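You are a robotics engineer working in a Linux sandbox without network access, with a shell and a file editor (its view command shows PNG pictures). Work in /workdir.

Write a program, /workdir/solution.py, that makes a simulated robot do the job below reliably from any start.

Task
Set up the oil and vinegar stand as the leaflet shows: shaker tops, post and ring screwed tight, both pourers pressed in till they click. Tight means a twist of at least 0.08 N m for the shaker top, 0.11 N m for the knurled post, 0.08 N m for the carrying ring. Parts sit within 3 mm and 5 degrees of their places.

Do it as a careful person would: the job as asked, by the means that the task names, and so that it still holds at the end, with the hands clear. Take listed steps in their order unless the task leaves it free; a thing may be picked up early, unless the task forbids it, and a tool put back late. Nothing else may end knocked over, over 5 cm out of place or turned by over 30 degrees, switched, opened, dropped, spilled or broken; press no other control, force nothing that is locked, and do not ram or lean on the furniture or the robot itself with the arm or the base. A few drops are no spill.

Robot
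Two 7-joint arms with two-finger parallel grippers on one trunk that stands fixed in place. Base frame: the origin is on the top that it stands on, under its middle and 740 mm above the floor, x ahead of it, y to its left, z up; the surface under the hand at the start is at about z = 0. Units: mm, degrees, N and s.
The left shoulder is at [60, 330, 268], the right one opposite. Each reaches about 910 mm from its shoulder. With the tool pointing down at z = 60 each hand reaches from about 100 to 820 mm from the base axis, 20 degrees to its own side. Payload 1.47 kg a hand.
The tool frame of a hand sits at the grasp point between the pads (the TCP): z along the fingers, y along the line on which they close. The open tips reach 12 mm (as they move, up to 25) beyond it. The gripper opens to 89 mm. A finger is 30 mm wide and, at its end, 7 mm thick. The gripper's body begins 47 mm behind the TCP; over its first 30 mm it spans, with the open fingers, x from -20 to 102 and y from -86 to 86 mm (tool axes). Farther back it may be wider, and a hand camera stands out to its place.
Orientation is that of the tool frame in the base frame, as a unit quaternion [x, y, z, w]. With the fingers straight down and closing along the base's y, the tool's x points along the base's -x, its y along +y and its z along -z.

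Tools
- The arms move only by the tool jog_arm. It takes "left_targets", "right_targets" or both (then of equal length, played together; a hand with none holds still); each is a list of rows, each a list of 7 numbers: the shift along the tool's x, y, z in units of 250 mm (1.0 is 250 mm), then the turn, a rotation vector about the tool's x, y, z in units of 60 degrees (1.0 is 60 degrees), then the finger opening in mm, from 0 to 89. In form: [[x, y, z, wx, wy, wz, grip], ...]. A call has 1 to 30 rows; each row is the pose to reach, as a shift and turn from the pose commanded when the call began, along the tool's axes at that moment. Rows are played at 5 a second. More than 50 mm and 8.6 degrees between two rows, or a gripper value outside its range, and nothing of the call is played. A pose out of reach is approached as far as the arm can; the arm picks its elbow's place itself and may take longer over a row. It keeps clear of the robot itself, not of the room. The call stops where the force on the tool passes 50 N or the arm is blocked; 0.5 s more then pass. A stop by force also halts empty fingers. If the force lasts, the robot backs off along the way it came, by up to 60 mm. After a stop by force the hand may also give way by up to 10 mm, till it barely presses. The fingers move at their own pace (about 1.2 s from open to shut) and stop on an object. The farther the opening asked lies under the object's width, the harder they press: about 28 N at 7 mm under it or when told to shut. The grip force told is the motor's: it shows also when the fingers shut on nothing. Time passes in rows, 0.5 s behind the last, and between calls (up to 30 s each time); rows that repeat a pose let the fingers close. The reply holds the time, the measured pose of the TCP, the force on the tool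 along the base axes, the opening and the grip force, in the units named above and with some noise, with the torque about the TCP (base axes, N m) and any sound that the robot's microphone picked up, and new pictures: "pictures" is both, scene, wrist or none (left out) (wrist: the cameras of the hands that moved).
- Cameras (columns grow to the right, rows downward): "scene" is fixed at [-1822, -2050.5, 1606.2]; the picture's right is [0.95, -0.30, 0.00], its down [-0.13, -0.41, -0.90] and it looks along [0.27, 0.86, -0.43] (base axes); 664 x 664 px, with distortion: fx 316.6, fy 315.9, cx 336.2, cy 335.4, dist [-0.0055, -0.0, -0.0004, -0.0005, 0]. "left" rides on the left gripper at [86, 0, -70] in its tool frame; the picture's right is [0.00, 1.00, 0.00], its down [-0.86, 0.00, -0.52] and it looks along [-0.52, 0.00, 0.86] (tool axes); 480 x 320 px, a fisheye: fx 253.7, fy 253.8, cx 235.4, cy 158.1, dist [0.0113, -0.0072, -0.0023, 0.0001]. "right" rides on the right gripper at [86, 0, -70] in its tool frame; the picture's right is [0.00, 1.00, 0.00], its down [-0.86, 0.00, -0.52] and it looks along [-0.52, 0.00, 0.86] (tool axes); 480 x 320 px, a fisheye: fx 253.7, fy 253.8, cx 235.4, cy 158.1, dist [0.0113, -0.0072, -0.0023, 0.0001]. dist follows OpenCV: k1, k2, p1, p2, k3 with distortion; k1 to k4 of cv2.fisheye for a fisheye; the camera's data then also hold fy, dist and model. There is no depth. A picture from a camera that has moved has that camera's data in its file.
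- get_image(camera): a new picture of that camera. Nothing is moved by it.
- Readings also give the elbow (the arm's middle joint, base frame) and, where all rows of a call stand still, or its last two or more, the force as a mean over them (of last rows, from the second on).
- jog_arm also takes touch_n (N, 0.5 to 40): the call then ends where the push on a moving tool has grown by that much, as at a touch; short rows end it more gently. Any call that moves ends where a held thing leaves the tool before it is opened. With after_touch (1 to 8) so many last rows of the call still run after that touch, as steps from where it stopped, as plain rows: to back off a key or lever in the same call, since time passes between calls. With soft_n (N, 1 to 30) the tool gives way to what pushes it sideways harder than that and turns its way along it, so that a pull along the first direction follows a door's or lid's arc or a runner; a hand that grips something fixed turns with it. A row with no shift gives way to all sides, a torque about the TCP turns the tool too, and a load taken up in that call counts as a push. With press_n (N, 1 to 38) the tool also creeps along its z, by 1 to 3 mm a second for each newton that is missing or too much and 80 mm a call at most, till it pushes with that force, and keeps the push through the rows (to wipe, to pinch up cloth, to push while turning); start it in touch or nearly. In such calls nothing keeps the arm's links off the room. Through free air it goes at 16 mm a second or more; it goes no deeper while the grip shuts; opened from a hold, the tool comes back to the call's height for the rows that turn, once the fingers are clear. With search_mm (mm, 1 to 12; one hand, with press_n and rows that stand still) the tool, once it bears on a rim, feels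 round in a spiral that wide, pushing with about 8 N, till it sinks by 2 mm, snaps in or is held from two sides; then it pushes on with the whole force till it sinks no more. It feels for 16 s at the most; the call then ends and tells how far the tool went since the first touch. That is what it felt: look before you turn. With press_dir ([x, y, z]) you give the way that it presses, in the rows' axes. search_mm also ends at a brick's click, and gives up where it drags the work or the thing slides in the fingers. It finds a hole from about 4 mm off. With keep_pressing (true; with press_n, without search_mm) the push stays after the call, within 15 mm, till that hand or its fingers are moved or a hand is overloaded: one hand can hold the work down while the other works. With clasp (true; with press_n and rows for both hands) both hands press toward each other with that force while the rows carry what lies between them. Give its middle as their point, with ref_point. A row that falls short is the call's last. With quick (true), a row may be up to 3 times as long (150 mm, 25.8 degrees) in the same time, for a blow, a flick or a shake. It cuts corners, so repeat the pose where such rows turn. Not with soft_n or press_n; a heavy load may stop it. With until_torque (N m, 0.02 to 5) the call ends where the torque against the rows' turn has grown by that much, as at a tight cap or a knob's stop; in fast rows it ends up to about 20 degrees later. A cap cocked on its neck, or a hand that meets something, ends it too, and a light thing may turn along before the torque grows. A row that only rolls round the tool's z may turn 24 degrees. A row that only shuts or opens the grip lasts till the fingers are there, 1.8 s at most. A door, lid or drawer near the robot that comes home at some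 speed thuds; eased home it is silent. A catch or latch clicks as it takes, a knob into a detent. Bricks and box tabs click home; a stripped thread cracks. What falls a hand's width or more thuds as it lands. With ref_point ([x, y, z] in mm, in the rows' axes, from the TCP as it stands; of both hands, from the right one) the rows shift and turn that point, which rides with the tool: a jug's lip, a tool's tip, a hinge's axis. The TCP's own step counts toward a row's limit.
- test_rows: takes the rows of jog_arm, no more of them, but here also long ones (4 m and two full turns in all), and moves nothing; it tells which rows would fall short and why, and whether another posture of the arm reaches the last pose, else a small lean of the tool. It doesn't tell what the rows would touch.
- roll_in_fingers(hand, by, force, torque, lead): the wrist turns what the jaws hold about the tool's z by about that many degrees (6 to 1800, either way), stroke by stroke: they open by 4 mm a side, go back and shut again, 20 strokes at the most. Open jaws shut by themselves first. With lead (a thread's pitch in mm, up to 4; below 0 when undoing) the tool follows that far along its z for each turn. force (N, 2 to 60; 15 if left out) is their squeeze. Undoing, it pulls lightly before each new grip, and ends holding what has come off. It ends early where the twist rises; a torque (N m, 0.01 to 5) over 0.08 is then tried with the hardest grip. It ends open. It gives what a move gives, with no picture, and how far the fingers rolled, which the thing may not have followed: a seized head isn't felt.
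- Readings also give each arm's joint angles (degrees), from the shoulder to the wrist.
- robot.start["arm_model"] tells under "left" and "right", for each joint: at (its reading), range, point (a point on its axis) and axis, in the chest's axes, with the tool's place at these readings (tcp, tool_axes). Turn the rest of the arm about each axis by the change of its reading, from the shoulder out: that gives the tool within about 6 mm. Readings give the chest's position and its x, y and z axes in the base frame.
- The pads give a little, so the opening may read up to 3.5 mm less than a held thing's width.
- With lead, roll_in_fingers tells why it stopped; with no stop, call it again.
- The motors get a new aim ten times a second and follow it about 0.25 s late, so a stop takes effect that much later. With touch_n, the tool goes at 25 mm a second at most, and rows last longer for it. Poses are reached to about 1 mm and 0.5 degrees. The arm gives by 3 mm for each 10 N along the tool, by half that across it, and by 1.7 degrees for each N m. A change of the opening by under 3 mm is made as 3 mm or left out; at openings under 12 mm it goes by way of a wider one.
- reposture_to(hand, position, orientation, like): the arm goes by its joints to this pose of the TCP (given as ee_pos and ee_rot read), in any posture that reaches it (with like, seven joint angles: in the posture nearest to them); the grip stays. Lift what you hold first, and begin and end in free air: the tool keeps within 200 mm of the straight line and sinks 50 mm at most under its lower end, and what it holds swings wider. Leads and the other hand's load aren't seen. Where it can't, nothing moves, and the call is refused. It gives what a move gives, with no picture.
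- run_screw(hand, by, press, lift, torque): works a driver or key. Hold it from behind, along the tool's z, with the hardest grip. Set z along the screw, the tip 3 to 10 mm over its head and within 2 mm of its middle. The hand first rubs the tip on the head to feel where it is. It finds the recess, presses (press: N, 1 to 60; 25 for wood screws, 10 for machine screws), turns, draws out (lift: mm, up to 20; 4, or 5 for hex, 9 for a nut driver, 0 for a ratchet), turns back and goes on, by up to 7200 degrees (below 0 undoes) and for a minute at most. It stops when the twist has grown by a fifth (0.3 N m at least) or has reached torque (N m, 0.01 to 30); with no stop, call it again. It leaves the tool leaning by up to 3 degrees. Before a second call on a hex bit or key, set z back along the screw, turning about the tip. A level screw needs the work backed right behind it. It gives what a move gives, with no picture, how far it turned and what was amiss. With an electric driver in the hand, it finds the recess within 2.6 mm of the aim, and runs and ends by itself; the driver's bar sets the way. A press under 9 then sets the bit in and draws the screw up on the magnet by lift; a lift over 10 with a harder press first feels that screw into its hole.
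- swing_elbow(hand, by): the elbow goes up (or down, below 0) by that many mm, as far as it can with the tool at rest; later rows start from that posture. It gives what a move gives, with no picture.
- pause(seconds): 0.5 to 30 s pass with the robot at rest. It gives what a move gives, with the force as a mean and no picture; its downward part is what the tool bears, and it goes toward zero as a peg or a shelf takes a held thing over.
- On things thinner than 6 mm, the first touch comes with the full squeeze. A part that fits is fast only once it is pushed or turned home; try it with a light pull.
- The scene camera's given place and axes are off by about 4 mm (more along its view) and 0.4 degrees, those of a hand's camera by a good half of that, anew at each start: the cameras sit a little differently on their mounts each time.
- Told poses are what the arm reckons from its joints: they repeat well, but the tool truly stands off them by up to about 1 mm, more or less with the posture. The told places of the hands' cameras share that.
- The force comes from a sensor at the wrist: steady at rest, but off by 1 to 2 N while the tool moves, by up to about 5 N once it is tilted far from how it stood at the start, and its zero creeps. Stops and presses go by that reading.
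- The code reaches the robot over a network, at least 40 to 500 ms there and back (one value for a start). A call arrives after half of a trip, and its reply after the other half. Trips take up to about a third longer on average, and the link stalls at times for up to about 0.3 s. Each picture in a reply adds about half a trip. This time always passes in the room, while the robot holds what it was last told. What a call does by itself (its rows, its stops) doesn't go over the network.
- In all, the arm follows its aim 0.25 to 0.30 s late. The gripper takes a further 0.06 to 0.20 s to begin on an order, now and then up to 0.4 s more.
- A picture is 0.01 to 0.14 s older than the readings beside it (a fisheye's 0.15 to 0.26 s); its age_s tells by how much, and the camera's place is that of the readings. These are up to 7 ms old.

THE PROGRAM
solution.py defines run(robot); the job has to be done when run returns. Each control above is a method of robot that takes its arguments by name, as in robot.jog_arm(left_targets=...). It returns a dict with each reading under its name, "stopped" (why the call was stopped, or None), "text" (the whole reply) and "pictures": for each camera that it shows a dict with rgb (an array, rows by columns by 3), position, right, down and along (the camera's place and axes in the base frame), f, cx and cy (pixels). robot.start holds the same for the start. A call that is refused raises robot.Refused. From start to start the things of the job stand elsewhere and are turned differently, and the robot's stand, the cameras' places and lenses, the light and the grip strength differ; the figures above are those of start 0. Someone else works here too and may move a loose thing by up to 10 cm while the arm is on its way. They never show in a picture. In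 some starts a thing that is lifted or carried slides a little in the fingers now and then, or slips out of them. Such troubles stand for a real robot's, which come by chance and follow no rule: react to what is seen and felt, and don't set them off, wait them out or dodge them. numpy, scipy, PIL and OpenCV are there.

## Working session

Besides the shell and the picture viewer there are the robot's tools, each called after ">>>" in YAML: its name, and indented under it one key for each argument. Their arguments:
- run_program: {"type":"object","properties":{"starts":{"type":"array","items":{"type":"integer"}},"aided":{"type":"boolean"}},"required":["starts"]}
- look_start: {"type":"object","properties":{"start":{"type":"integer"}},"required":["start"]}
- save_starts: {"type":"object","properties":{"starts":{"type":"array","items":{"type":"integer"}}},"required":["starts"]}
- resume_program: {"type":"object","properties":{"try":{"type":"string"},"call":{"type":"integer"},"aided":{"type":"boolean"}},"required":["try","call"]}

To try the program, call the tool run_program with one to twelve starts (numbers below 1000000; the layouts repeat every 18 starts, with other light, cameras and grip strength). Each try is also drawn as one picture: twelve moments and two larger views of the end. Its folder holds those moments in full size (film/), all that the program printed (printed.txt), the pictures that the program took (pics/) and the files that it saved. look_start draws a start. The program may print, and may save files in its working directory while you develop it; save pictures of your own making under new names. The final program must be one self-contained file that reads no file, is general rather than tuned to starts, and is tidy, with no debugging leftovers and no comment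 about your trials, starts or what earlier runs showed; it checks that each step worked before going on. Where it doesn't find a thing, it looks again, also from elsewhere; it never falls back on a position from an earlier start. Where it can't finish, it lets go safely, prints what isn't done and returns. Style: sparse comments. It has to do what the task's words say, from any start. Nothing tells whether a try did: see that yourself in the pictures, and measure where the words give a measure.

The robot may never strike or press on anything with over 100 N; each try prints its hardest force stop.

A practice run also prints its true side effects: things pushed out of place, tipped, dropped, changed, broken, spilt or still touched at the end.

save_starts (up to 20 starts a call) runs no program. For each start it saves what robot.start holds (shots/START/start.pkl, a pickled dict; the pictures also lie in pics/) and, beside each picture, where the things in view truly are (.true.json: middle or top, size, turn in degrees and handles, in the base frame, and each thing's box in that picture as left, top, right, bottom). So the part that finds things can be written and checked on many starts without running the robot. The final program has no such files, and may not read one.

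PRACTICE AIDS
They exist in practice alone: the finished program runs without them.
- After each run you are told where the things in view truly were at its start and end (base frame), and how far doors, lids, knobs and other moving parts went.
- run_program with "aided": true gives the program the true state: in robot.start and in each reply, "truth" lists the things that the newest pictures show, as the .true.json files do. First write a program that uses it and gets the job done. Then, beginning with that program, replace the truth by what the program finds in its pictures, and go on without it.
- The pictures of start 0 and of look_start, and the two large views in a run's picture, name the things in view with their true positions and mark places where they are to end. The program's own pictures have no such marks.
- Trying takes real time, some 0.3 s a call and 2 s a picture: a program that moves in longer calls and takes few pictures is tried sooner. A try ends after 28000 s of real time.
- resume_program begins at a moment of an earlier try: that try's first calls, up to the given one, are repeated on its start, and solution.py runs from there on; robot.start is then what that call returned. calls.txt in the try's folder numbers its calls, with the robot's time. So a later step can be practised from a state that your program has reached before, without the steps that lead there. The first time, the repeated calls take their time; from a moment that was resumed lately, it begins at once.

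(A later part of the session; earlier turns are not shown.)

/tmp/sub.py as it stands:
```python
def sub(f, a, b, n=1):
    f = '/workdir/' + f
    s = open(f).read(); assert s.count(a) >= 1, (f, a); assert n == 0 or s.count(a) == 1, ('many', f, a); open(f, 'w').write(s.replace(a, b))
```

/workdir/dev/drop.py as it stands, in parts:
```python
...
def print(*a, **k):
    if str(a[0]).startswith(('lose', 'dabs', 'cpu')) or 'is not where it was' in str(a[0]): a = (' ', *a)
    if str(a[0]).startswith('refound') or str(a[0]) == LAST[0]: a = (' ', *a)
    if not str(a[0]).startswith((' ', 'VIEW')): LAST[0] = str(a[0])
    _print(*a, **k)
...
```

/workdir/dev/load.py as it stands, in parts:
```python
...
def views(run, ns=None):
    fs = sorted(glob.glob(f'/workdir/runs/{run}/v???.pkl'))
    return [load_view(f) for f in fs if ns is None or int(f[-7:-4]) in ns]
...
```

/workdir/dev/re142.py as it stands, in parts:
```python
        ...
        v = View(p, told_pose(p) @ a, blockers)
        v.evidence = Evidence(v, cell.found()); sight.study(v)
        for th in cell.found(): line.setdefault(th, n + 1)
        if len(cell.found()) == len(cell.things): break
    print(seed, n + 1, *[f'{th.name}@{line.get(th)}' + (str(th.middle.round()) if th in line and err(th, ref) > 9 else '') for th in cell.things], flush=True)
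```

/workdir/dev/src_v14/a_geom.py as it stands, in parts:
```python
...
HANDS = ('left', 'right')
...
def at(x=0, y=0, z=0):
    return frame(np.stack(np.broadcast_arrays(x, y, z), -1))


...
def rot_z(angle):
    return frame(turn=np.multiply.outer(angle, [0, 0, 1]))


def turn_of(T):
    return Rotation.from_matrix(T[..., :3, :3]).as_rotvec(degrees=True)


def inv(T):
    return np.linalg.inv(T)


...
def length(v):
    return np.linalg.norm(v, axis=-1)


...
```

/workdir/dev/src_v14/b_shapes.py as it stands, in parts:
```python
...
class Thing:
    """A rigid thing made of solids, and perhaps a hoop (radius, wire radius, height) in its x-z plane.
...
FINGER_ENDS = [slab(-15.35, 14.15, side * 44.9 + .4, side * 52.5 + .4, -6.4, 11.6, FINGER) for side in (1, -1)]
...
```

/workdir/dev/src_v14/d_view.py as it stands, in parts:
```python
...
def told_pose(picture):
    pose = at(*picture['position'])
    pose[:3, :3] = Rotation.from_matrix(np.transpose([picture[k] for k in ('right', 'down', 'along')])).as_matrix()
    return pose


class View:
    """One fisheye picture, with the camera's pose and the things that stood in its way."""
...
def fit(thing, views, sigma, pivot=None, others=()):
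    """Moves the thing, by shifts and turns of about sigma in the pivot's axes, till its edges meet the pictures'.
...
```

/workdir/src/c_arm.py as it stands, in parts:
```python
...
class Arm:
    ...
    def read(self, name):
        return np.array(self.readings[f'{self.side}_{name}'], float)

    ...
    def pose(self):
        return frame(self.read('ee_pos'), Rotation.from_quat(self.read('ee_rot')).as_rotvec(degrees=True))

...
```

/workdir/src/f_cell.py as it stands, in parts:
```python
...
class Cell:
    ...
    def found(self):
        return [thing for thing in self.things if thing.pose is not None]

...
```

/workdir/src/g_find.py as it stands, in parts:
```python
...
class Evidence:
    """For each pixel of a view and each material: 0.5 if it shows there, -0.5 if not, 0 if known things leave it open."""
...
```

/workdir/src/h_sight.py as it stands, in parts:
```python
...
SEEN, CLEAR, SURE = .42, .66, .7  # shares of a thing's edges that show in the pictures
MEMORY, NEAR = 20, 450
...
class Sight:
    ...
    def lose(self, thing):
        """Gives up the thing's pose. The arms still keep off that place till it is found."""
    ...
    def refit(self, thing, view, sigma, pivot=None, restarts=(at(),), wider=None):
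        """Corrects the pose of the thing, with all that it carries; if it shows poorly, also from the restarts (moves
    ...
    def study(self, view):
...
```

```bash
cd /workdir && export OMP_NUM_THREADS=1 && cat src/d_view.py | sed -n 1,160p; cat > dev/cal142.py <<'EOF'
__name__ = 'x'; exec(open('/workdir/dev/restudy.py').read())
ref = views('101_start142', [1, 2])
told = {v.d['side']: inv(v.d['tcp']) @ told_pose(v.d['picture']) for v in ref}
for run in '099_start142', '101_start142':
  for side in HANDS:
    fs = sorted(glob.glob(f'/workdir/runs/{run}/pics/*{side}.png'))[:5]
    vs = []
    for f in fs:
        p = json.load(open(f[:-4] + '.json')); p['rgb'] = cv2.imread(f)[..., ::-1].copy()
        vs.append(View(p, told[side]))
        trials = [Thing('fingers', FINGER_ENDS, at()) for _ in range(3)]
        print(run, f[-13:], *[(round(fit(t, vs, [2, 2, 3.5, .2, .2, .2], told[side]), 2), t.pose[:3, 3].round(1), turn_of(t.pose).round(2)) for t in trials])
EOF
python dev/cal142.py | sed 's/np.float64//g; s/array//g'
```

```text
# ---------------------------------------------------------------- pictures

SWELL = .3


def told_pose(picture):
    pose = at(*picture['position'])
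    pose[:3, :3] = Rotation.from_matrix(np.transpose([picture[k] for k in ('right', 'down', 'along')])).as_matrix()
    return pose


class View:
    """One fisheye picture, with the camera's pose and the things that stood in its way."""

    def __init__(self, picture, pose, blockers=()):
        self.pose, self.blockers = pose, blockers
        self.focal, self.centre = np.array([picture['f'], picture['fy']]), np.array([picture['cx'], picture['cy']])
        self.lens = np.r_[picture['dist'][::-1], 1]
        self.image = 130 * np.log(cv2.GaussianBlur(np.asarray(picture['rgb'], np.float32), (0, 0), .6) + 30)

    @property
    def eye(self):
        return self.pose[:3, 3]

    def project(self, points):
        p = (points - self.eye) @ self.pose[:3, :3]
        r = np.hypot(p[..., 0], p[..., 1]) + 1e-9
        angle = np.arctan2(r, p[..., 2])
        bent = angle * np.polyval(self.lens, np.minimum(angle, 1.2) ** 2)
        return p[..., :2] * (bent / r)[..., None] * self.focal + self.centre

    def pixels(self):
        return np.dstack(np.indices(self.image.shape[:2])[::-1])

    def rays(self):
        p = (self.pixels() - self.centre) / self.focal
        angle = bent = length(p)[..., None] + 1e-9
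        for _ in range(3):
            angle = bent / np.polyval(self.lens, angle ** 2)
        return np.dstack([p * np.sin(angle) / bent, np.cos(angle)]) @ self.pose[:3, :3].T

    def inside(self, uv, border=3):
        size = np.array(self.image.shape[1::-1]) - 1
        return ((uv > border) & (uv < size - border)).all(-1) & (length((uv - self.centre) / self.focal) < 1.04)

    def sample(self, image, uv):
        uv = uv.astype(np.float32)
        return cv2.remap(image, uv[..., 0], uv[..., 1], cv2.INTER_LINEAR, borderMode=cv2.BORDER_REPLICATE)

    def silhouette(self, shells):
        mask = np.zeros(self.image.shape[:2], np.uint8)
        for points in shells:
            points = points[angle_between(points - self.eye, self.pose[:3, 2]) < 85]
            if len(points) > 2:
                cv2.fillConvexPoly(mask, cv2.convexHull(np.rint(self.project(points)).astype(np.int32)), 1)
        return mask

    def covered(self, things, grow=2, kind=None):
        """The pixels that the things, or their solids of one kind, cover."""
        mask = np.zeros(self.image.shape[:2], np.uint8)
        for thing in things:
            shells = apply(thing.pose, thing.shell if kind is None else thing.shell[thing.hull[:, 8] == kind])
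            mask |= self.silhouette(np.maximum(shells, [-np.inf, -np.inf, 0]))
        return cv2.dilate(mask, np.ones((2 * grow + 1,) * 2, np.uint8)) > 0

    def visible_edges(self, thing, others):
        spacing = max(1.5, length(thing.middle - self.eye) / 80)
        edges = thing.edges(apply(inv(thing.pose), self.eye[None])[0], spacing)
        world = apply(thing.pose, edges[:, :3])
        keep = self.inside(self.project(world))
        for blocker in [thing, *self.blockers, *others]:
            keep[keep] = ~blocker.hides(world[keep], self.eye)
        edges = edges[keep]
        uv, normals = self.outline(thing.pose, edges)
        for kind in np.unique(edges[:, 9]):
            body = self.silhouette(apply(thing.pose, thing.shell[:len(thing.solids)][thing.solids[:, 8] == kind]))
            edges[(edges[:, 9] == kind) & (self.sample(body, (uv + 2 * normals)[None])[0] > 0), 9] = INNER
        return edges

    def outline(self, pose, edges):
        """Where the edge points fall, and their outward normals."""
        points, tangents, outward = np.hsplit(edges[:, :9], 3)
        uv, ahead, out = self.project(apply(pose, np.stack([points, points + .2 * tangents, points + .2 * outward])))
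        normals = unit(ahead - uv) @ [[0, 1], [-1, 0]]
        return uv, normals * np.sign(np.sum(normals * (out - uv), 1, keepdims=True))

    def across_edges(self, pose, edges, reach):
        """The edge points' places and normals, and the contrast at half-pixel steps along these."""
        (uv, normals), tints = self.outline(pose, edges), TINTS[edges[:, 9].astype(int)]
        offsets = np.arange(-reach - .5, reach + .75, .5)
        colours = self.sample(self.image, uv[:, None] + offsets[:, None] * normals[:, None])
        if reach < 5:  # on the log scale a blurred edge would shift toward its dark side
            colours = np.exp(colours / 130)
            colours *= 130 / colours.mean(1, keepdims=True)
        drop = colours[:, :-2] - colours[:, 2:]
        plain = np.where(tints.any(1), .3, 1)[:, None] * length(drop)
        return uv, normals, np.maximum(np.sum(drop * tints[:, None], -1), plain)


def nearest_edge(contrast):
    """Offset in pixels and contrast of the best peak near the middle of each row."""
    n, size = contrast.shape
    offsets = (np.arange(size) - size // 2) / 2
    peak = np.zeros((n, size))
    middle = contrast[:, 1:-1]
    peak[:, 1:-1] = middle * ((middle >= contrast[:, :-2]) & (middle > contrast[:, 2:]))
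    best = np.clip(np.argmax(np.sqrt(peak) * np.exp(-offsets ** 2 / 4), 1), 1, size - 2)
    a, b, c = (contrast[np.arange(n), best + k] for k in (-1, 0, 1))
    return offsets[best] + np.clip((c - a) / (4 * (2 * b - a - c) + 1e-6), -.3, .3), peak[np.arange(n), best]


def fit(thing, views, sigma, pivot=None, others=()):
    """Moves the thing, by shifts and turns of about sigma in the pivot's axes, till its edges meet the pictures'.
    Returns the share of its visible edges that found one, or NaN if it is out of sight."""
    pivot = at(*thing.middle) if pivot is None else pivot
    start, sigma, move = inv(pivot) @ thing.pose, np.array(sigma, float), np.zeros(6)

    def posed(moves):
        return pivot @ frame(moves[..., :3] * sigma[:3], moves[..., 3:] * sigma[3:]) @ start

    def measure(reach):
        slopes, contrasts = [], []
        for view, edges in seen:
            uv, normals, contrast = view.across_edges(thing.pose, edges, reach)
            shifted = view.project(apply(posed(move + .01 * np.eye(6)), edges[:, :3]))
            slopes.append(np.sum((shifted - uv) * normals, -1).T / .01)
            contrasts.append(contrast)
        return np.vstack(slopes), np.vstack(contrasts)

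    for spread in (1.1, .3):
        seen = [(view, edges) for view in views if len(edges := view.visible_edges(thing, others))]
        if sum(len(edges) for _, edges in seen) < 12:
            return np.nan
        slopes, contrast = measure(40)
        some = RNG.permutation(len(slopes))[:350]
        slopes, contrast = slopes[some] * spread, contrast[some] / (contrast[some] + 20)
        scale, best = np.sqrt(np.mean(np.sum(slopes ** 2, 1))), np.zeros((1, 6))
        for share in (1, .35, .12):
            blur = np.clip(.5 * share * scale, 1, 5)
            score = cv2.GaussianBlur(contrast, (0, 1), blur) - .7 * cv2.GaussianBlur(contrast, (0, 1), 3 * blur + 4)
            trials = np.vstack([best, best[RNG.integers(len(best), size=1200)] + share * RNG.normal(size=(1200, 6))])
            columns = np.clip(np.rint(2 * trials @ slopes.T + 80).astype(int), 0, 160)
            merit = score[np.arange(len(slopes)), columns].mean(1) - .001 * np.sum((move + spread * trials) ** 2, 1)
            best = trials[np.argsort(-merit)[:10]]
        move = move + spread * best[0]
        thing.pose = posed(move)
    for _ in range(4):
        slopes, contrast = measure(3)
        offset, strength = nearest_edge(contrast)
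        weight = strength / (strength + 15) / (1 + (offset / .6) ** 2) ** 2
        weighted = slopes.T * weight
        # A shift of all edges outward or inward may be blur, so it tells little of the distance.
        weighted -= np.outer(weighted.sum(1), weight) / (weight.sum() + SWELL ** -2)
        move = move + np.linalg.solve(weighted @ slopes + np.eye(6), weighted @ offset - move)
        thing.pose = posed(move)
    inner = np.vstack([edges for _, edges in seen])[:, 9] == INNER
    return np.average((np.abs(offset) < 1) & (strength > 7), weights=np.where(inner, .3, 1))


099_start142 /000_left.png ((0.62), ([ 4.7, -2.1, -5.1]), ([-0.01,  0.  ,  0.09])) ((0.62), ([ 4.7, -2.1, -5.2]), ([-0.01,  0.  ,  0.09])) ((0.62), ([ 4.7, -2.1, -5.2]), ([-0.01,  0.  ,  0.1 ]))
099_start142 /010_left.png ((0.64), ([ 4.7, -2.1, -5.1]), ([-0.03, -0.01,  0.13])) ((0.65), ([ 4.6, -2.1, -5.1]), ([-0.03, -0.01,  0.12])) ((0.66), ([ 4.6, -2.1, -5.1]), ([-0.02, -0.01,  0.11]))
099_start142 /043_left.png ((0.65), ([ 4.7, -2.1, -5.1]), ([-0.03, -0.02,  0.14])) ((0.65), ([ 4.7, -2.1, -5.1]), ([-0.03, -0.01,  0.14])) ((0.65), ([ 4.7, -2.1, -5.1]), ([-0.03, -0.02,  0.13]))
099_start142 /048_left.png ((0.65), ([ 4.7, -2.1, -5.2]), ([-0.01, -0.02,  0.14])) ((0.65), ([ 4.7, -2.1, -5.2]), ([ 0.  , -0.02,  0.12])) ((0.66), ([ 4.7, -2.1, -5.1]), ([-0.02, -0.02,  0.16]))
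099_start142 /053_left.png ((0.65), ([ 4.7, -2.1, -5.1]), ([-0.01, -0.03,  0.15])) ((0.65), ([ 4.7, -2.1, -5.1]), ([-0.02, -0.03,  0.15])) ((0.65), ([ 4.7, -2.1, -5.1]), ([-0.03, -0.02,  0.16]))
099_start142 000_right.png ((0.61), ([-0.7, -1.9, -2.2]), ([ 0.02, -0.03,  0.05])) ((0.61), ([-0.7, -1.9, -2.2]), ([ 0.02, -0.03,  0.05])) ((0.61), ([-0.7, -1.9, -2.2]), ([ 0.02, -0.03,  0.04]))
099_start142 018_right.png ((0.55), ([-0.7, -1.9, -2.2]), ([ 0.02, -0.03,  0.04])) ((0.55), ([-0.7, -1.9, -2.2]), ([ 0.02, -0.03,  0.04])) ((0.55), ([-0.7, -1.9, -2.2]), ([ 0.03, -0.03,  0.04]))
099_start142 025_right.png ((0.57), ([-0.7, -1.9, -2.3]), ([ 0.02, -0.05,  0.03])) ((0.57), ([-0.7, -1.9, -2.2]), ([ 0.03, -0.05,  0.03])) ((0.57), ([-0.7, -1.9, -2.3]), ([ 0.02, -0.05,  0.02]))
099_start142 030_right.png ((0.59), ([-0.8, -1.9, -2.2]), ([ 0.01, -0.05,  0.03])) ((0.59), ([-0.8, -1.9, -2.3]), ([ 0.01, -0.06,  0.02])) ((0.59), ([-0.8, -1.9, -2.2]), ([ 0.02, -0.05,  0.04]))
099_start142 034_right.png ((0.59), ([-0.8, -1.9, -2.2]), ([ 0.01, -0.05,  0.03])) ((0.59), ([-0.8, -1.9, -2.3]), ([ 0.  , -0.06,  0.01])) ((0.59), ([-0.8, -1.9, -2.3]), ([ 0.01, -0.06,  0.02]))
101_start142 /000_left.png ((0.62), ([ 4.7, -2.1, -5.1]), ([-0.02,  0.  ,  0.11])) ((0.62), ([ 4.7, -2.1, -5.1]), ([-0.02,  0.  ,  0.1 ])) ((0.61), ([ 4.7, -2.1, -5.1]), ([-0.02,  0.  ,  0.11]))
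101_start142 /010_left.png ((0.64), ([ 4.7, -2.1, -5.1]), ([-0.03, -0.01,  0.13])) ((0.64), ([ 4.7, -2.1, -5.1]), ([-0.03, -0.  ,  0.13])) ((0.62), ([ 4.6, -2.1, -5.2]), ([-0.01, -0.01,  0.1 ]))
101_start142 000_right.png ((0.61), ([-0.7, -1.9, -2.2]), ([ 0.02, -0.03,  0.04])) ((0.6), ([-0.7, -1.9, -2.2]), ([ 0.02, -0.03,  0.04])) ((0.61), ([-0.7, -1.9, -2.2]), ([ 0.03, -0.03,  0.04]))
101_start142 018_right.png ((0.56), ([-0.7, -1.9, -2.2]), ([ 0.02, -0.03,  0.04])) ((0.56), ([-0.7, -1.9, -2.2]), ([ 0.02, -0.04,  0.04])) ((0.56), ([-0.7, -1.9, -2.2]), ([ 0.02, -0.03,  0.04]))
101_start142 026_right.png ((0.58), ([-0.7, -1.9, -2.2]), ([ 0.03, -0.04,  0.03])) ((0.58), ([-0.7, -1.9, -2.2]), ([ 0.02, -0.04,  0.03])) ((0.58), ([-0.7, -1.9, -2.2]), ([ 0.02, -0.04,  0.03]))
101_start142 030_right.png ((0.6), ([-0.8, -1.9, -2.3]), ([ 0.02, -0.06,  0.03])) ((0.59), ([-0.7, -1.9, -2.2]), ([ 0.02, -0.06,  0.04])) ((0.6), ([-0.8, -1.9, -2.2]), ([ 0.01, -0.05,  0.04]))
101_start142 034_right.png ((0.6), ([-0.7, -1.9, -2.3]), ([ 0.01, -0.07,  0.03])) ((0.6), ([-0.7, -1.9, -2.3]), ([ 0.01, -0.06,  0.04])) ((0.6), ([-0.7, -1.9, -2.3]), ([ 0.01, -0.06,  0.04]))
```

```bash
cd /workdir && export OMP_NUM_THREADS=1 && python - <<'EOF'
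exec(open('/tmp/sub.py').read())
sub('dev/re142.py', "        v.evidence = Evidence(v, cell.found()); sight.study(v)\n", """        v.evidence = Evidence(v, cell.found())
        for thing in v.evidence.doubtful:
            if thing.host is None and thing.pose is not None and length(thing.middle - v.eye) < NEAR:
                if sight.refit(thing, v, [3, 3, 0, 0, 0, 3]) < SEEN - .1:
                    print('lose', n + 1, thing.name, thing.middle); sight.lose(thing); line.pop(thing)
        if os.environ.get('FORCE') and n == 3: job.parts[0].pose = at(750, -2, 0) @ rot_z(-31)
        sight.study(v)
""")
EOF
(FORCE=1 V=pepper timeout 400 python dev/re142.py 20 0 1 > /tmp/r1.txt &  timeout 400 python dev/re142.py 20 5 12 > /tmp/r2.txt; wait); cat /tmp/r2.txt; awk '!s[$1 $2 $NF $(NF-1) $(NF-2)]++' /tmp/r1.txt | awk '{ print }' | head -80
```

```text
5 12 plinth@2 leaflet@12 block@2 oil bottle@5 vinegar bottle@4 salt shaker@7 pepper shaker@6 knurled post@2 carrying ring@4 pourer@7 pourer@7 shaker top@7 shaker top@7
6 13 plinth@2 leaflet@13 block@2 oil bottle@5 vinegar bottle@4 salt shaker@8 pepper shaker@6 knurled post@2 carrying ring@4 pourer@8 pourer@8 shaker top@8 shaker top@8
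7 13 plinth@2 leaflet@13 block@2 oil bottle@5 vinegar bottle@4 salt shaker@5 pepper shaker@6 knurled post@2 carrying ring@4 pourer@5 pourer@5 shaker top@5 shaker top@5
8 12 plinth@2 leaflet@12 block@2 oil bottle@5 vinegar bottle@4 salt shaker@8 pepper shaker@6 knurled post@2 carrying ring@4 pourer@8 pourer@8 shaker top@8 shaker top@8
9 12 plinth@2 leaflet@12 block@2 oil bottle@5 vinegar bottle@4 salt shaker@7 pepper shaker@6 knurled post@2 carrying ring@4 pourer@7 pourer@7 shaker top@7 shaker top@7
10 12 plinth@2 leaflet@12 block@2 oil bottle@5 vinegar bottle@4 salt shaker@8 pepper shaker@6 knurled post@2 carrying ring@4 pourer@8 pourer@8 shaker top@8 shaker top@8
11 12 plinth@2 leaflet@12 block@2 oil bottle@5 vinegar bottle@4 salt shaker@8 pepper shaker@6 knurled post@2 carrying ring@4 pourer@8 pourer@8 shaker top@8 shaker top@8
    4 pepper shaker [3, 4] 0 0.26 [735. -24.   0.] 154.0
    4 pepper shaker [3, 4] 0 0.28 [736. -24.  -0.] 155.0
    4 pepper shaker [3, 4] 0 0.29 [736. -22.   0.] 151.0
    4 pepper shaker [3, 4] 0 0.27 [736. -23.   0.] 154.0
    10 pepper shaker [2, 3, 9, 10] 0 0.26 [ -49. -408.    0.] -177.0
    15 pepper shaker [3, 9, 10, 15] 0 0.39 [ -74. -405.   -0.] -101.0
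    15 pepper shaker [3, 9, 10, 15] 0 0.41 [ -73. -406.    0.] -98.0
    15 pepper shaker [3, 10, 15] 0 0.38 [ -71. -405.    0.] -96.0
    15 pepper shaker [1, 15] 0 0.37 [ -85. -405.    0.] -66.0
    15 pepper shaker [1, 3, 15] 0 0.49 [ -89. -410.    0.] 76.0
    15 pepper shaker [1, 15] 0 0.41 [ -85. -406.    0.] -65.0
    16 pepper shaker [2, 3, 9, 10, 15] 0 0.39 [ -97. -397.   14.] 79.0
    16 pepper shaker [2, 3, 9, 10, 15] 0 0.36 [ -93. -404.   14.] -137.0
    16 pepper shaker [2, 3, 9, 10, 15] 0 0.39 [ -87. -391.   15.] -152.0
    16 pepper shaker [2, 3, 9, 10, 15] 0 0.42 [ -88. -391.   14.] -158.0
    16 pepper shaker [2, 3, 9, 10] 0 0.28 [ -23. -391.    5.] 175.0
    16 pepper shaker [2, 3, 9, 10] 0 0.27 [ -21. -372.    9.] -102.0
    16 pepper shaker [2, 3, 9, 10, 15] 0 0.35 [ -82. -375.   22.] 140.0
    16 pepper shaker [2, 3, 9, 10, 15] 0 0.36 [-107. -425.   14.] 40.0
    16 pepper shaker [2, 3, 9, 10, 15] 0 0.41 [ -88. -392.   16.] 10.0
    16 pepper shaker [2, 3, 9, 10, 15] 0 0.41 [ -85. -390.   13.] -149.0
    16 pepper shaker [2, 3, 9, 10] 0 0.23 [ -12. -396.    4.] 100.0
    16 pepper shaker [1, 15] 0 0.46 [ -88. -432.   14.] -119.0
    16 pepper shaker [2, 3, 9, 10, 15] 0 0.35 [ -83. -378.   16.] 135.0
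    16 pepper shaker [2, 3, 9, 10, 15] 0 0.4 [ -99. -405.   18.] 95.0
    17 pepper shaker [3, 10, 15, 17] 0 0.42 [ -73. -390.    0.] -89.0
    17 pepper shaker [1, 3, 10, 15, 17] 0 0.46 [ -73. -390.   -0.] -90.0
    17 pepper shaker [1, 3, 10, 15, 17] 0 0.44 [ -73. -389.    0.] -93.0
    17 pepper shaker [1, 3, 10, 15, 17] 0 0.43 [ -73. -391.    0.] -88.0
    17 pepper shaker [7, 15, 17] 0 0.38 [ -63. -369.   43.] -134.0
    17 pepper shaker [7, 15, 17] 0 0.39 [ -60. -377.   38.] -109.0
    17 pepper shaker [2, 3, 9, 10, 15, 17] 0 0.37 [ -95. -404.   12.] -104.0
    17 pepper shaker [2, 3, 9, 10, 15, 17] 0 0.35 [ -92. -396.   11.] -100.0
    17 pepper shaker [3, 15, 17] 0 0.36 [ -50. -352.    4.] -151.0
    17 pepper shaker [1, 15, 17] 0 0.46 [ -61. -370.   41.] -127.0
    20 pepper shaker [3, 10, 15, 17, 20] 0 0.4 [ -51. -407.   17.] -124.0
    20 pepper shaker [1, 10, 15, 17] 0 0.46 [ -75. -390.    0.] 114.0
    20 pepper shaker [1, 3, 15, 17] 0 0.41 [ -73. -387.    0.] -18.0
    20 pepper shaker [3, 9, 10, 15, 17, 20] 0 0.26 [ -52. -408.    0.] -174.0
    20 pepper shaker [2, 3, 9, 10, 15, 17, 20] 0 0.28 [ -52. -405.   -0.] -168.0
    20 pepper shaker [2, 3, 10, 15, 17] 0 0.43 [ -76. -382.   34.] -65.0
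    20 pepper shaker [2, 3, 9, 10, 15, 17, 20] 0 0.41 [ -83. -389.   12.] -75.0
    20 pepper shaker [3, 15, 17] 0 0.33 [ -50. -353.   12.] -127.0
    20 pepper shaker [3, 10, 15, 17, 20] 0 0.3 [ -32. -435.   10.] 114.0
    20 pepper shaker [2, 3, 9, 10, 15, 17, 20] 0 0.35 [ -84. -386.   15.] -125.0
    20 pepper shaker [2, 3, 9, 10, 15, 17, 20] 0 0.35 [ -86. -384.   16.] 135.0
    20 pepper shaker [3, 9, 10, 15, 17, 20] 0 0.32 [ -82. -387.   17.] 127.0
    20 pepper shaker [3, 10, 15, 17] 0 0.36 [ -16. -430.   11.] -127.0
0 20 plinth@2 leaflet@12 block@2 oil bottle@5 vinegar bottle@4 salt shaker@4[750.  -2.  29.] pepper shaker@None knurled post@2 carrying ring@4 pourer@4 pourer@4 shaker top@4 shaker top@5
```

```bash
cd /workdir && ls && ls dev src && cmp solution.py dev/solution_v19.py && wc -l solution.py src/*.py
```

```text
__pycache__
dev
pics
runs
shots
solution.py
src
start0
dev:
aid.py
aid_detect.py
allpics.py
armshow.py
base.py
bias.py
build.sh
c84.py
cal.py
cal142.py
cam.py
cap.py
cap100.py
cases.py
colours.py
crop.py
dark.py
det.py
detplot.py
dims.py
dims2.py
dims3.py
drag.py
drop.py
e1.py
evalfit.py
ex.py
feas.py
feas2.py
final.py
fing.py
first.py
grid.py
inhand.py
joint.py
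kin.py
last.sh
load.py
log.sh
lost.py
margins.py
mat.py
mc.py
mc2.py
mk.sh
mkresume.py
mont.py
neck.py
re142.py
recal.py
recases.py
refind.py
refinds.py
replay.py
resid.py
restudy.py
resume.py
setup.py
show.py
slide.py
slide2.py
slides.py
solution_v12.py
solution_v13.py
solution_v15.py
solution_v16.py
solution_v17.py
solution_v18.py
solution_v19.py
src_v14
story.sh
studyshow.py
survey.py
t1.py
t2.py
t3.py
t4.py
t5.py
t6.py
t7.py
t8.py
tops.py
truthpose.py
way.py
why.py
world.py
x_leaf.py
x_press.py
x_ring.py
x_ring2.py
x_top.py

src:
a_geom.py
b_shapes.py
c_arm.py
d_view.py
e_parts.py
f_cell.py
g_find.py
h_sight.py
j_job.py
  1911 solution.py
    88 src/a_geom.py
   221 src/b_shapes.py
   188 src/c_arm.py
   159 src/d_view.py
   118 src/e_parts.py
   287 src/f_cell.py
   183 src/g_find.py
   267 src/h_sight.py
   400 src/j_job.py
  3822 total
```

```bash
cd /workdir && cat src/h_sight.py
```

```text
# ---------------------------------------------------------------- looking

SPOTS = np.mgrid[-60:900:40, -700:720:40, 0:1].reshape(3, -1).T
SEEN, CLEAR, SURE = .42, .66, .7  # shares of a thing's edges that show in the pictures
MEMORY, NEAR = 20, 450


def quality(view, points, things):
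    """How well the view shows the points, from 0 to 1."""
    uv, ways = view.project(points), points - view.eye
    hidden = view.sample(view.covered(things).astype(np.float32), uv.reshape(-1, len(SPOTS), 2)).reshape(uv.shape[:-1])
    return view.inside(uv, 15) * (1 - hidden) * np.clip((720 - length(ways)) / 300, .03, 1)


def around(centre, spread):
    weights = np.exp(-(length(SPOTS - centre * [1, 1, 0]) / spread) ** 2 / 2) + 1e-9
    return weights / weights.sum()


def best_of(options):
    return max(options, key=lambda option: option[0], default=(0, None))


ANYWHERE = around(np.array([350, 0, 0]), 330)


class Sight:
    """Takes pictures and keeps the poses of the cell's things up to date."""

    def __init__(self, cell):
        self.cell = cell
        self.told = {arm: inv(arm.pose) @ told_pose(cell.readings['pictures'][arm.side]) for arm in cell.arms}
        self.mounts, self.finger_views, self.last = {}, {arm: [] for arm in cell.arms}, {}
        self.evidence, self.prior, self.seen = [], ANYWHERE, np.zeros(len(SPOTS))
        for arm in cell.arms:
            self.take_in(arm, cell.readings['pictures'][arm.side])

    def calibrate(self, arm, picture):
        """Finds where the camera truly sits from the outline of the open fingers."""
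        views, trials = self.finger_views[arm], [Thing('fingers', FINGER_ENDS, at()) for _ in range(3)]
        views.append(View(picture, self.told[arm]))
        fingers = best_of((fit(each, views, [2, 2, 3.5, .2, .2, .2], self.told[arm]), each) for each in trials)[1]
        self.mounts[arm] = inv(fingers.pose) @ self.told[arm]

    def take_in(self, arm, picture):
        if arm not in self.mounts or arm.width > OPEN - 1 and len(self.finger_views[arm]) < 5:
            self.calibrate(arm, picture)
        blockers = [Thing('hand', hand_solids(arm.width), arm.pose), self.cell.trunk]
        for each in self.cell.arms:
            centres, radii = each.balls(each.joints[None], each.width)
            solids = [drum(r, z - r, z + r, WHITE, x, y) for (x, y, z), r in zip(centres[0], radii)]
            blockers.append(Thing('arm', solids[:14] if each is arm else solids, at()))
        self.last[arm] = View(picture, arm.pose @ self.mounts[arm], blockers)
        return self.last[arm]

    def look(self, arm):
        """Takes a picture, and gives up the loose things that it shows to be gone."""
        arm.call('pause', seconds=.5)
        view = self.take_in(arm, arm.robot.get_image(camera=arm.side)['pictures'][arm.side])
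        view.evidence = Evidence(view, self.cell.found())
        for thing in view.evidence.doubtful:
            if thing.host is None and thing.pose is not None and length(thing.middle - view.eye) < NEAR:
                if self.refit(thing, view, [3, 3, 0, 0, 0, 3]) < SEEN - .1:
                    self.lose(thing)
        return view

    def lose(self, thing):
        """Gives up the thing's pose. The arms still keep off that place till it is found."""
        self.cell.last_places += [Thing(each.name, each.hull, each.pose) for each in self.cell.found()
                                  if each.place_on(thing) is not None and not isinstance(each.host, Arm)]
        self.prior = around(thing.middle, 80) + .2 * around(thing.middle, 250) + .05 * ANYWHERE
        self.evidence, self.seen, thing.last_seen = [], 0 * self.seen, thing.middle
        thing.host = thing.local = None
        return Trouble(f'the {thing.name} is not where it was')

    def refit(self, thing, view, sigma, pivot=None, restarts=(at(),), wider=None):
        """Corrects the pose of the thing, with all that it carries; if it shows poorly, also from the restarts (moves
        in the base frame) with a wider sigma. Returns how well it showed, NaN if it is out of sight."""
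        whole, others = self.cell.assembly(thing)
        before, best = thing.pose, fit(whole, [view], sigma, pivot, others)
        merit, pose, middle = best, whole.pose, whole.middle
        for move in restarts if best < CLEAR else ():
            whole.pose = move @ before
            support = fit(whole, [view], wider or np.multiply(sigma, 3), None if pivot is None else move @ pivot, others)
            penalty = .05 + .01 * min(length(whole.middle - middle), 20)
            if support - penalty > merit:
                best, merit, pose = support, support - penalty, whole.pose
        thing.pose = pose if best > SEEN else before
        return best

    def verify(self, thing, pose, evidence, lean):
        """A pose near to this one and how well the thing's edges show there; 0 unless its marks show bare table."""
        whole, others = self.cell.assembly(thing)
        whole.pose, turn = pose, 300 / length(whole.high - whole.low)
        views = [each.view for each in evidence[-5:]]
        support = fit(whole, views, [3, 3, 3 * lean, turn * lean, turn * lean, turn], others=others)
        good = support > thing.sharpness and sum(each.bare_share(whole) > .6 for each in self.evidence[-10:]) < len(evidence)
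        for mark in apply(whole.pose, whole.shell[whole.hull[:, 8] == TABLE]):
            if good and max(np.mean(each.lookup(each.view.project(mark), TABLE) > .2) for each in self.evidence) < .4:
                self.attend(thing, whole.pose, mark[0])
                good = False
        pose, thing.local = whole.pose, None
        return support if good else 0, pose

    def adopt(self, thing, support, pose):
        if support:
            thing.local = pose
            for each in self.evidence:
                each.explain(thing)
        return support > 0

    def attend(self, thing, pose, place):
        """Keeps a pose in mind for the next picture, and draws that toward the place."""
        thing.hunches = [pose, *thing.hunches[:2]]
        self.prior = np.maximum(self.prior, .2 * around(place, 50))

    def judge(self, thing, poses, lean):
        """The best of the poses that two pictures agree on. A place that only one shows is marked for another look."""
        whole, options = self.cell.assembly(thing)[0], []
        for pose in poses:
            scores = np.array([each.likeness(whole, pose[None])[0] for each in self.evidence])
            if (scores > .35).sum() > 1:
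                evidence = [self.evidence[i] for i in np.nonzero(scores > .25)[0]]
                support, pose = self.verify(thing, pose, evidence, lean)
                options.append((support, pose))
                if thing.handled and pose[2, 2] < .9:
                    options.append(self.verify(thing, pose @ thing.end_for_end, evidence, lean))
            elif scores.max() > .45:
                self.attend(thing, pose, pose[:3, 3])
        return best_of(options)

    def detect(self, thing, source, lean):
        """Sets the thing's pose if it is found. A weak or distant match counts only after more pictures."""
        whole, ground = self.cell.assembly(thing)[0], self.cell.ground(thing)

        def possible(points):
            sunk = np.mean((ground.depth(points) > 2) & (points[..., 2] > 0), -1)
            return self.cell.on_table(points, front=thing.front).all(-1) & (sunk < .3) & (points[..., 2].min(-1) < 45)

        poses, thing.hunches = thing.hunches, []
        for rest in thing.rests if thing.handled or len(self.evidence) == MEMORY else thing.rests[:1]:
            poses = [*candidates(whole, source, self.evidence[-10:], rest, possible, ground if lean else None), *poses]
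        support, pose = self.judge(thing, poses, lean)
        if thing.handled and 0 < support < CLEAR:
            support, pose = best_of([(support, pose), self.judge(thing, ground.settle(whole, shaken(whole, pose)), True)])
        distant = support and lean and min(length(each.view.eye - pose[:3, 3]) for each in self.evidence) > NEAR
        if distant or 0 < support < CLEAR - .015 * (len(self.evidence) - 2):
            self.attend(thing, pose, pose[:3, 3])
            return False
        return self.adopt(thing, support, pose)

    def search_stand(self, part):
        """Tries the part on its seat, then anywhere on the stand, where its material may not stand out."""
        if part.base.pose is None:
            return False
        seat = part.base.pose @ part.seat @ at(z=part.travel / 2)
        place = seat[:3, 3]
        self.prior = np.maximum(self.prior, .2 * around(place, 50))
        near = [each for each in self.evidence
                if length(each.view.eye - place) < NEAR and each.view.inside(each.view.project(place), 20)][-4:]
        lost_here = length((part.last_seen - place)[:2]) < 80
        if len(near) < (2 if lost_here else 3) or near[-1] is not self.evidence[-1]:
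            return False
        best = seated = best_of(self.verify(part, seat @ rot_z(spin), near, True) for spin in part.guises)
        if seated[0] < SURE and len(near) > 2:
            places, views = [place, part.last_seen, self.cell.table[:3, 3]], [each.view for each in near]
            poses = tumbled(part, place, places, views, self.cell.found(), self.cell.ground(part))
            best = best_of([seated, *(self.verify(part, pose, near, True) for pose in poses)])
            part.hunches = [best[1], *part.hunches]
        lenient = len(self.evidence) > 7 and isinstance(part, Shaker)
        return best[0] >= SURE - .1 * lenient and self.adopt(part, *best)

    def turn_over(self, top, view):
        """Corrects how a shaker top lies, and tells if that changes much. Its outline suits many poses,
        but mostly it lies flat, and its holes tell one end from the other."""
        axis, sigma = top.pose[:3, 2], [4, 4, 0, 0, 0, 6]
        support, tilted, foot = self.refit(top, view, sigma), top.pose, top.middle * (1 - UP)
        if abs(axis[2]) > .97:
            top.pose = frame(top.middle) @ righting(axis * axis[2]) @ frame(-top.middle) @ tilted
        else:
            top.pose = frame(foot + self.cell.ground(top).depth(foot) * UP) @ top.rests[-1]
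            if not self.refit(top, view, sigma) > max(SEEN, support - .08):
                top.pose = tilted
        facing = unit(view.eye - top.middle) @ top.pose[:3, 2]
        near_end = (top.pose if facing > 0 else top.pose @ top.end_for_end) @ at(z=16)
        others = [*view.blockers, *self.cell.assembly(top)[1]]
        hidden = any(thing.hides(apply(near_end, 5 * round_about(5, 4)), view.eye).any() for thing in others)
        if abs(facing) > .5 and not hidden and shows_holes(view, near_end) != (facing > 0):
            top.pose = top.pose @ top.end_for_end
        return angle_between(axis, top.pose[:3, 2]) > 14

    def best_view(self):
        """The arm and joint angles that show the most of what is needed for the least travel."""
        cell, n, options = self.cell, 400, []
        need = self.prior * .3 ** self.seen * np.where(cell.on_table(SPOTS, 30), 1, .02 if cell.table is not None else .2)
        loaded = [arm for arm in cell.arms if arm.load]
        for arm in loaded or cell.arms:
            if cell.table is None:
                places = RNG.uniform([270, -130, 350], [400, 130, 420], (n, 3))
            else:
                places = SPOTS[RNG.choice(len(need), n, p=need / need.sum())] + RNG.normal([0, 0, 290], [130, 130, 60], (n, 3))
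            upright = loaded and arm.load.spills
            turns = at(*-arm.pose[:3, 3]) @ arm.pose if upright else pointing_down(0, RNG.uniform(-25, 10, n))
            poses = frame(places) @ rot_z(RNG.uniform(0, 360, n)) @ turns
            q, ok = arm.solve(poses)
            ok &= places[:, 0] > 100
            ok[ok] = cell.gaps(arm, q[ok], OPEN, arm.load_balls(), cell.other(arm).parked) > 30
            ok &= arm.failures(q) == 0
            q, poses, view = q[ok], poses[ok] @ self.mounts[arm], copy(self.last[arm])
            if not len(q):
                continue
            hand = view.blockers[0]
            held = [Thing(arm.load.name, arm.load.hull, hand.pose @ arm.load.local)] if loaded else []
            seen = quality(view, apply(view.pose @ inv(poses), SPOTS), [hand, *held])
            effort = 200 + np.abs(q - arm.joints).max(1) + np.abs(cell.other(arm).joints - cell.other(arm).parked).max()
            for i in np.argsort(-seen @ need / effort)[:12]:
                view.pose = poses[i]
                options.append((seen[i] * (quality(view, SPOTS, [cell.trunk, *cell.found()]) > 0) @ need / effort[i], arm, q[i]))
        if not options:
            raise Trouble('no place to look from')
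        return best_of(options)[1:]

    def look_round(self):
        for arm in self.cell.arms:
            self.cell.rise(arm)
        arm, joints = self.best_view()
        if arm.load is None and arm.grip < OPEN:
            arm.set_grip(OPEN)
        self.cell.take_turn(arm, joints)
        return self.look(arm)

    def study(self, view):
        cell = self.cell
        self.evidence = [*self.evidence[1 - MEMORY:], view.evidence]
        self.seen += quality(view, SPOTS, [*view.blockers, *cell.found()])
        awaited = set()
        for thing in cell.things:
            # A part is not looked for while a larger one of its material is missing, whose foot might pass for it.
            if thing.local is not None or len(self.evidence) < 2 or awaited & set(thing.skin_kinds):
                continue
            leans = (False, True)[:1 + (isinstance(thing, Part) and len(self.evidence) > (3 if thing.handled else 15))]
            tasks = [(source, lean) for lean in leans for source in self.evidence[::-1] if (thing, lean) not in source.searched]
            for source, lean in tasks:
                source.searched.add((thing, lean))
            if not (thing.handled and self.search_stand(thing)):
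                any(self.detect(thing, *task) for task in tasks)
            if cell.table is None:
                if thing.local is None:
                    return
                cell.set_table(thing.pose)
            if thing.local is None and isinstance(thing, Part):
                awaited |= set(thing.skin_kinds)

    def search(self):
        """Looks from place to place till all things are found."""
        cell = self.cell
        for _ in range(20):
            missing = [thing for thing in cell.things if thing.local is None]
            cell.floor = max([0] + [min(cell.assembly(thing)[0].high[2], 265) for thing in missing])
            if not missing:
                cell.last_places = []
                return
            self.study(self.look_round())
        self.seen /= 2
        raise Trouble('not found: ' + ', '.join(thing.name for thing in missing))
```

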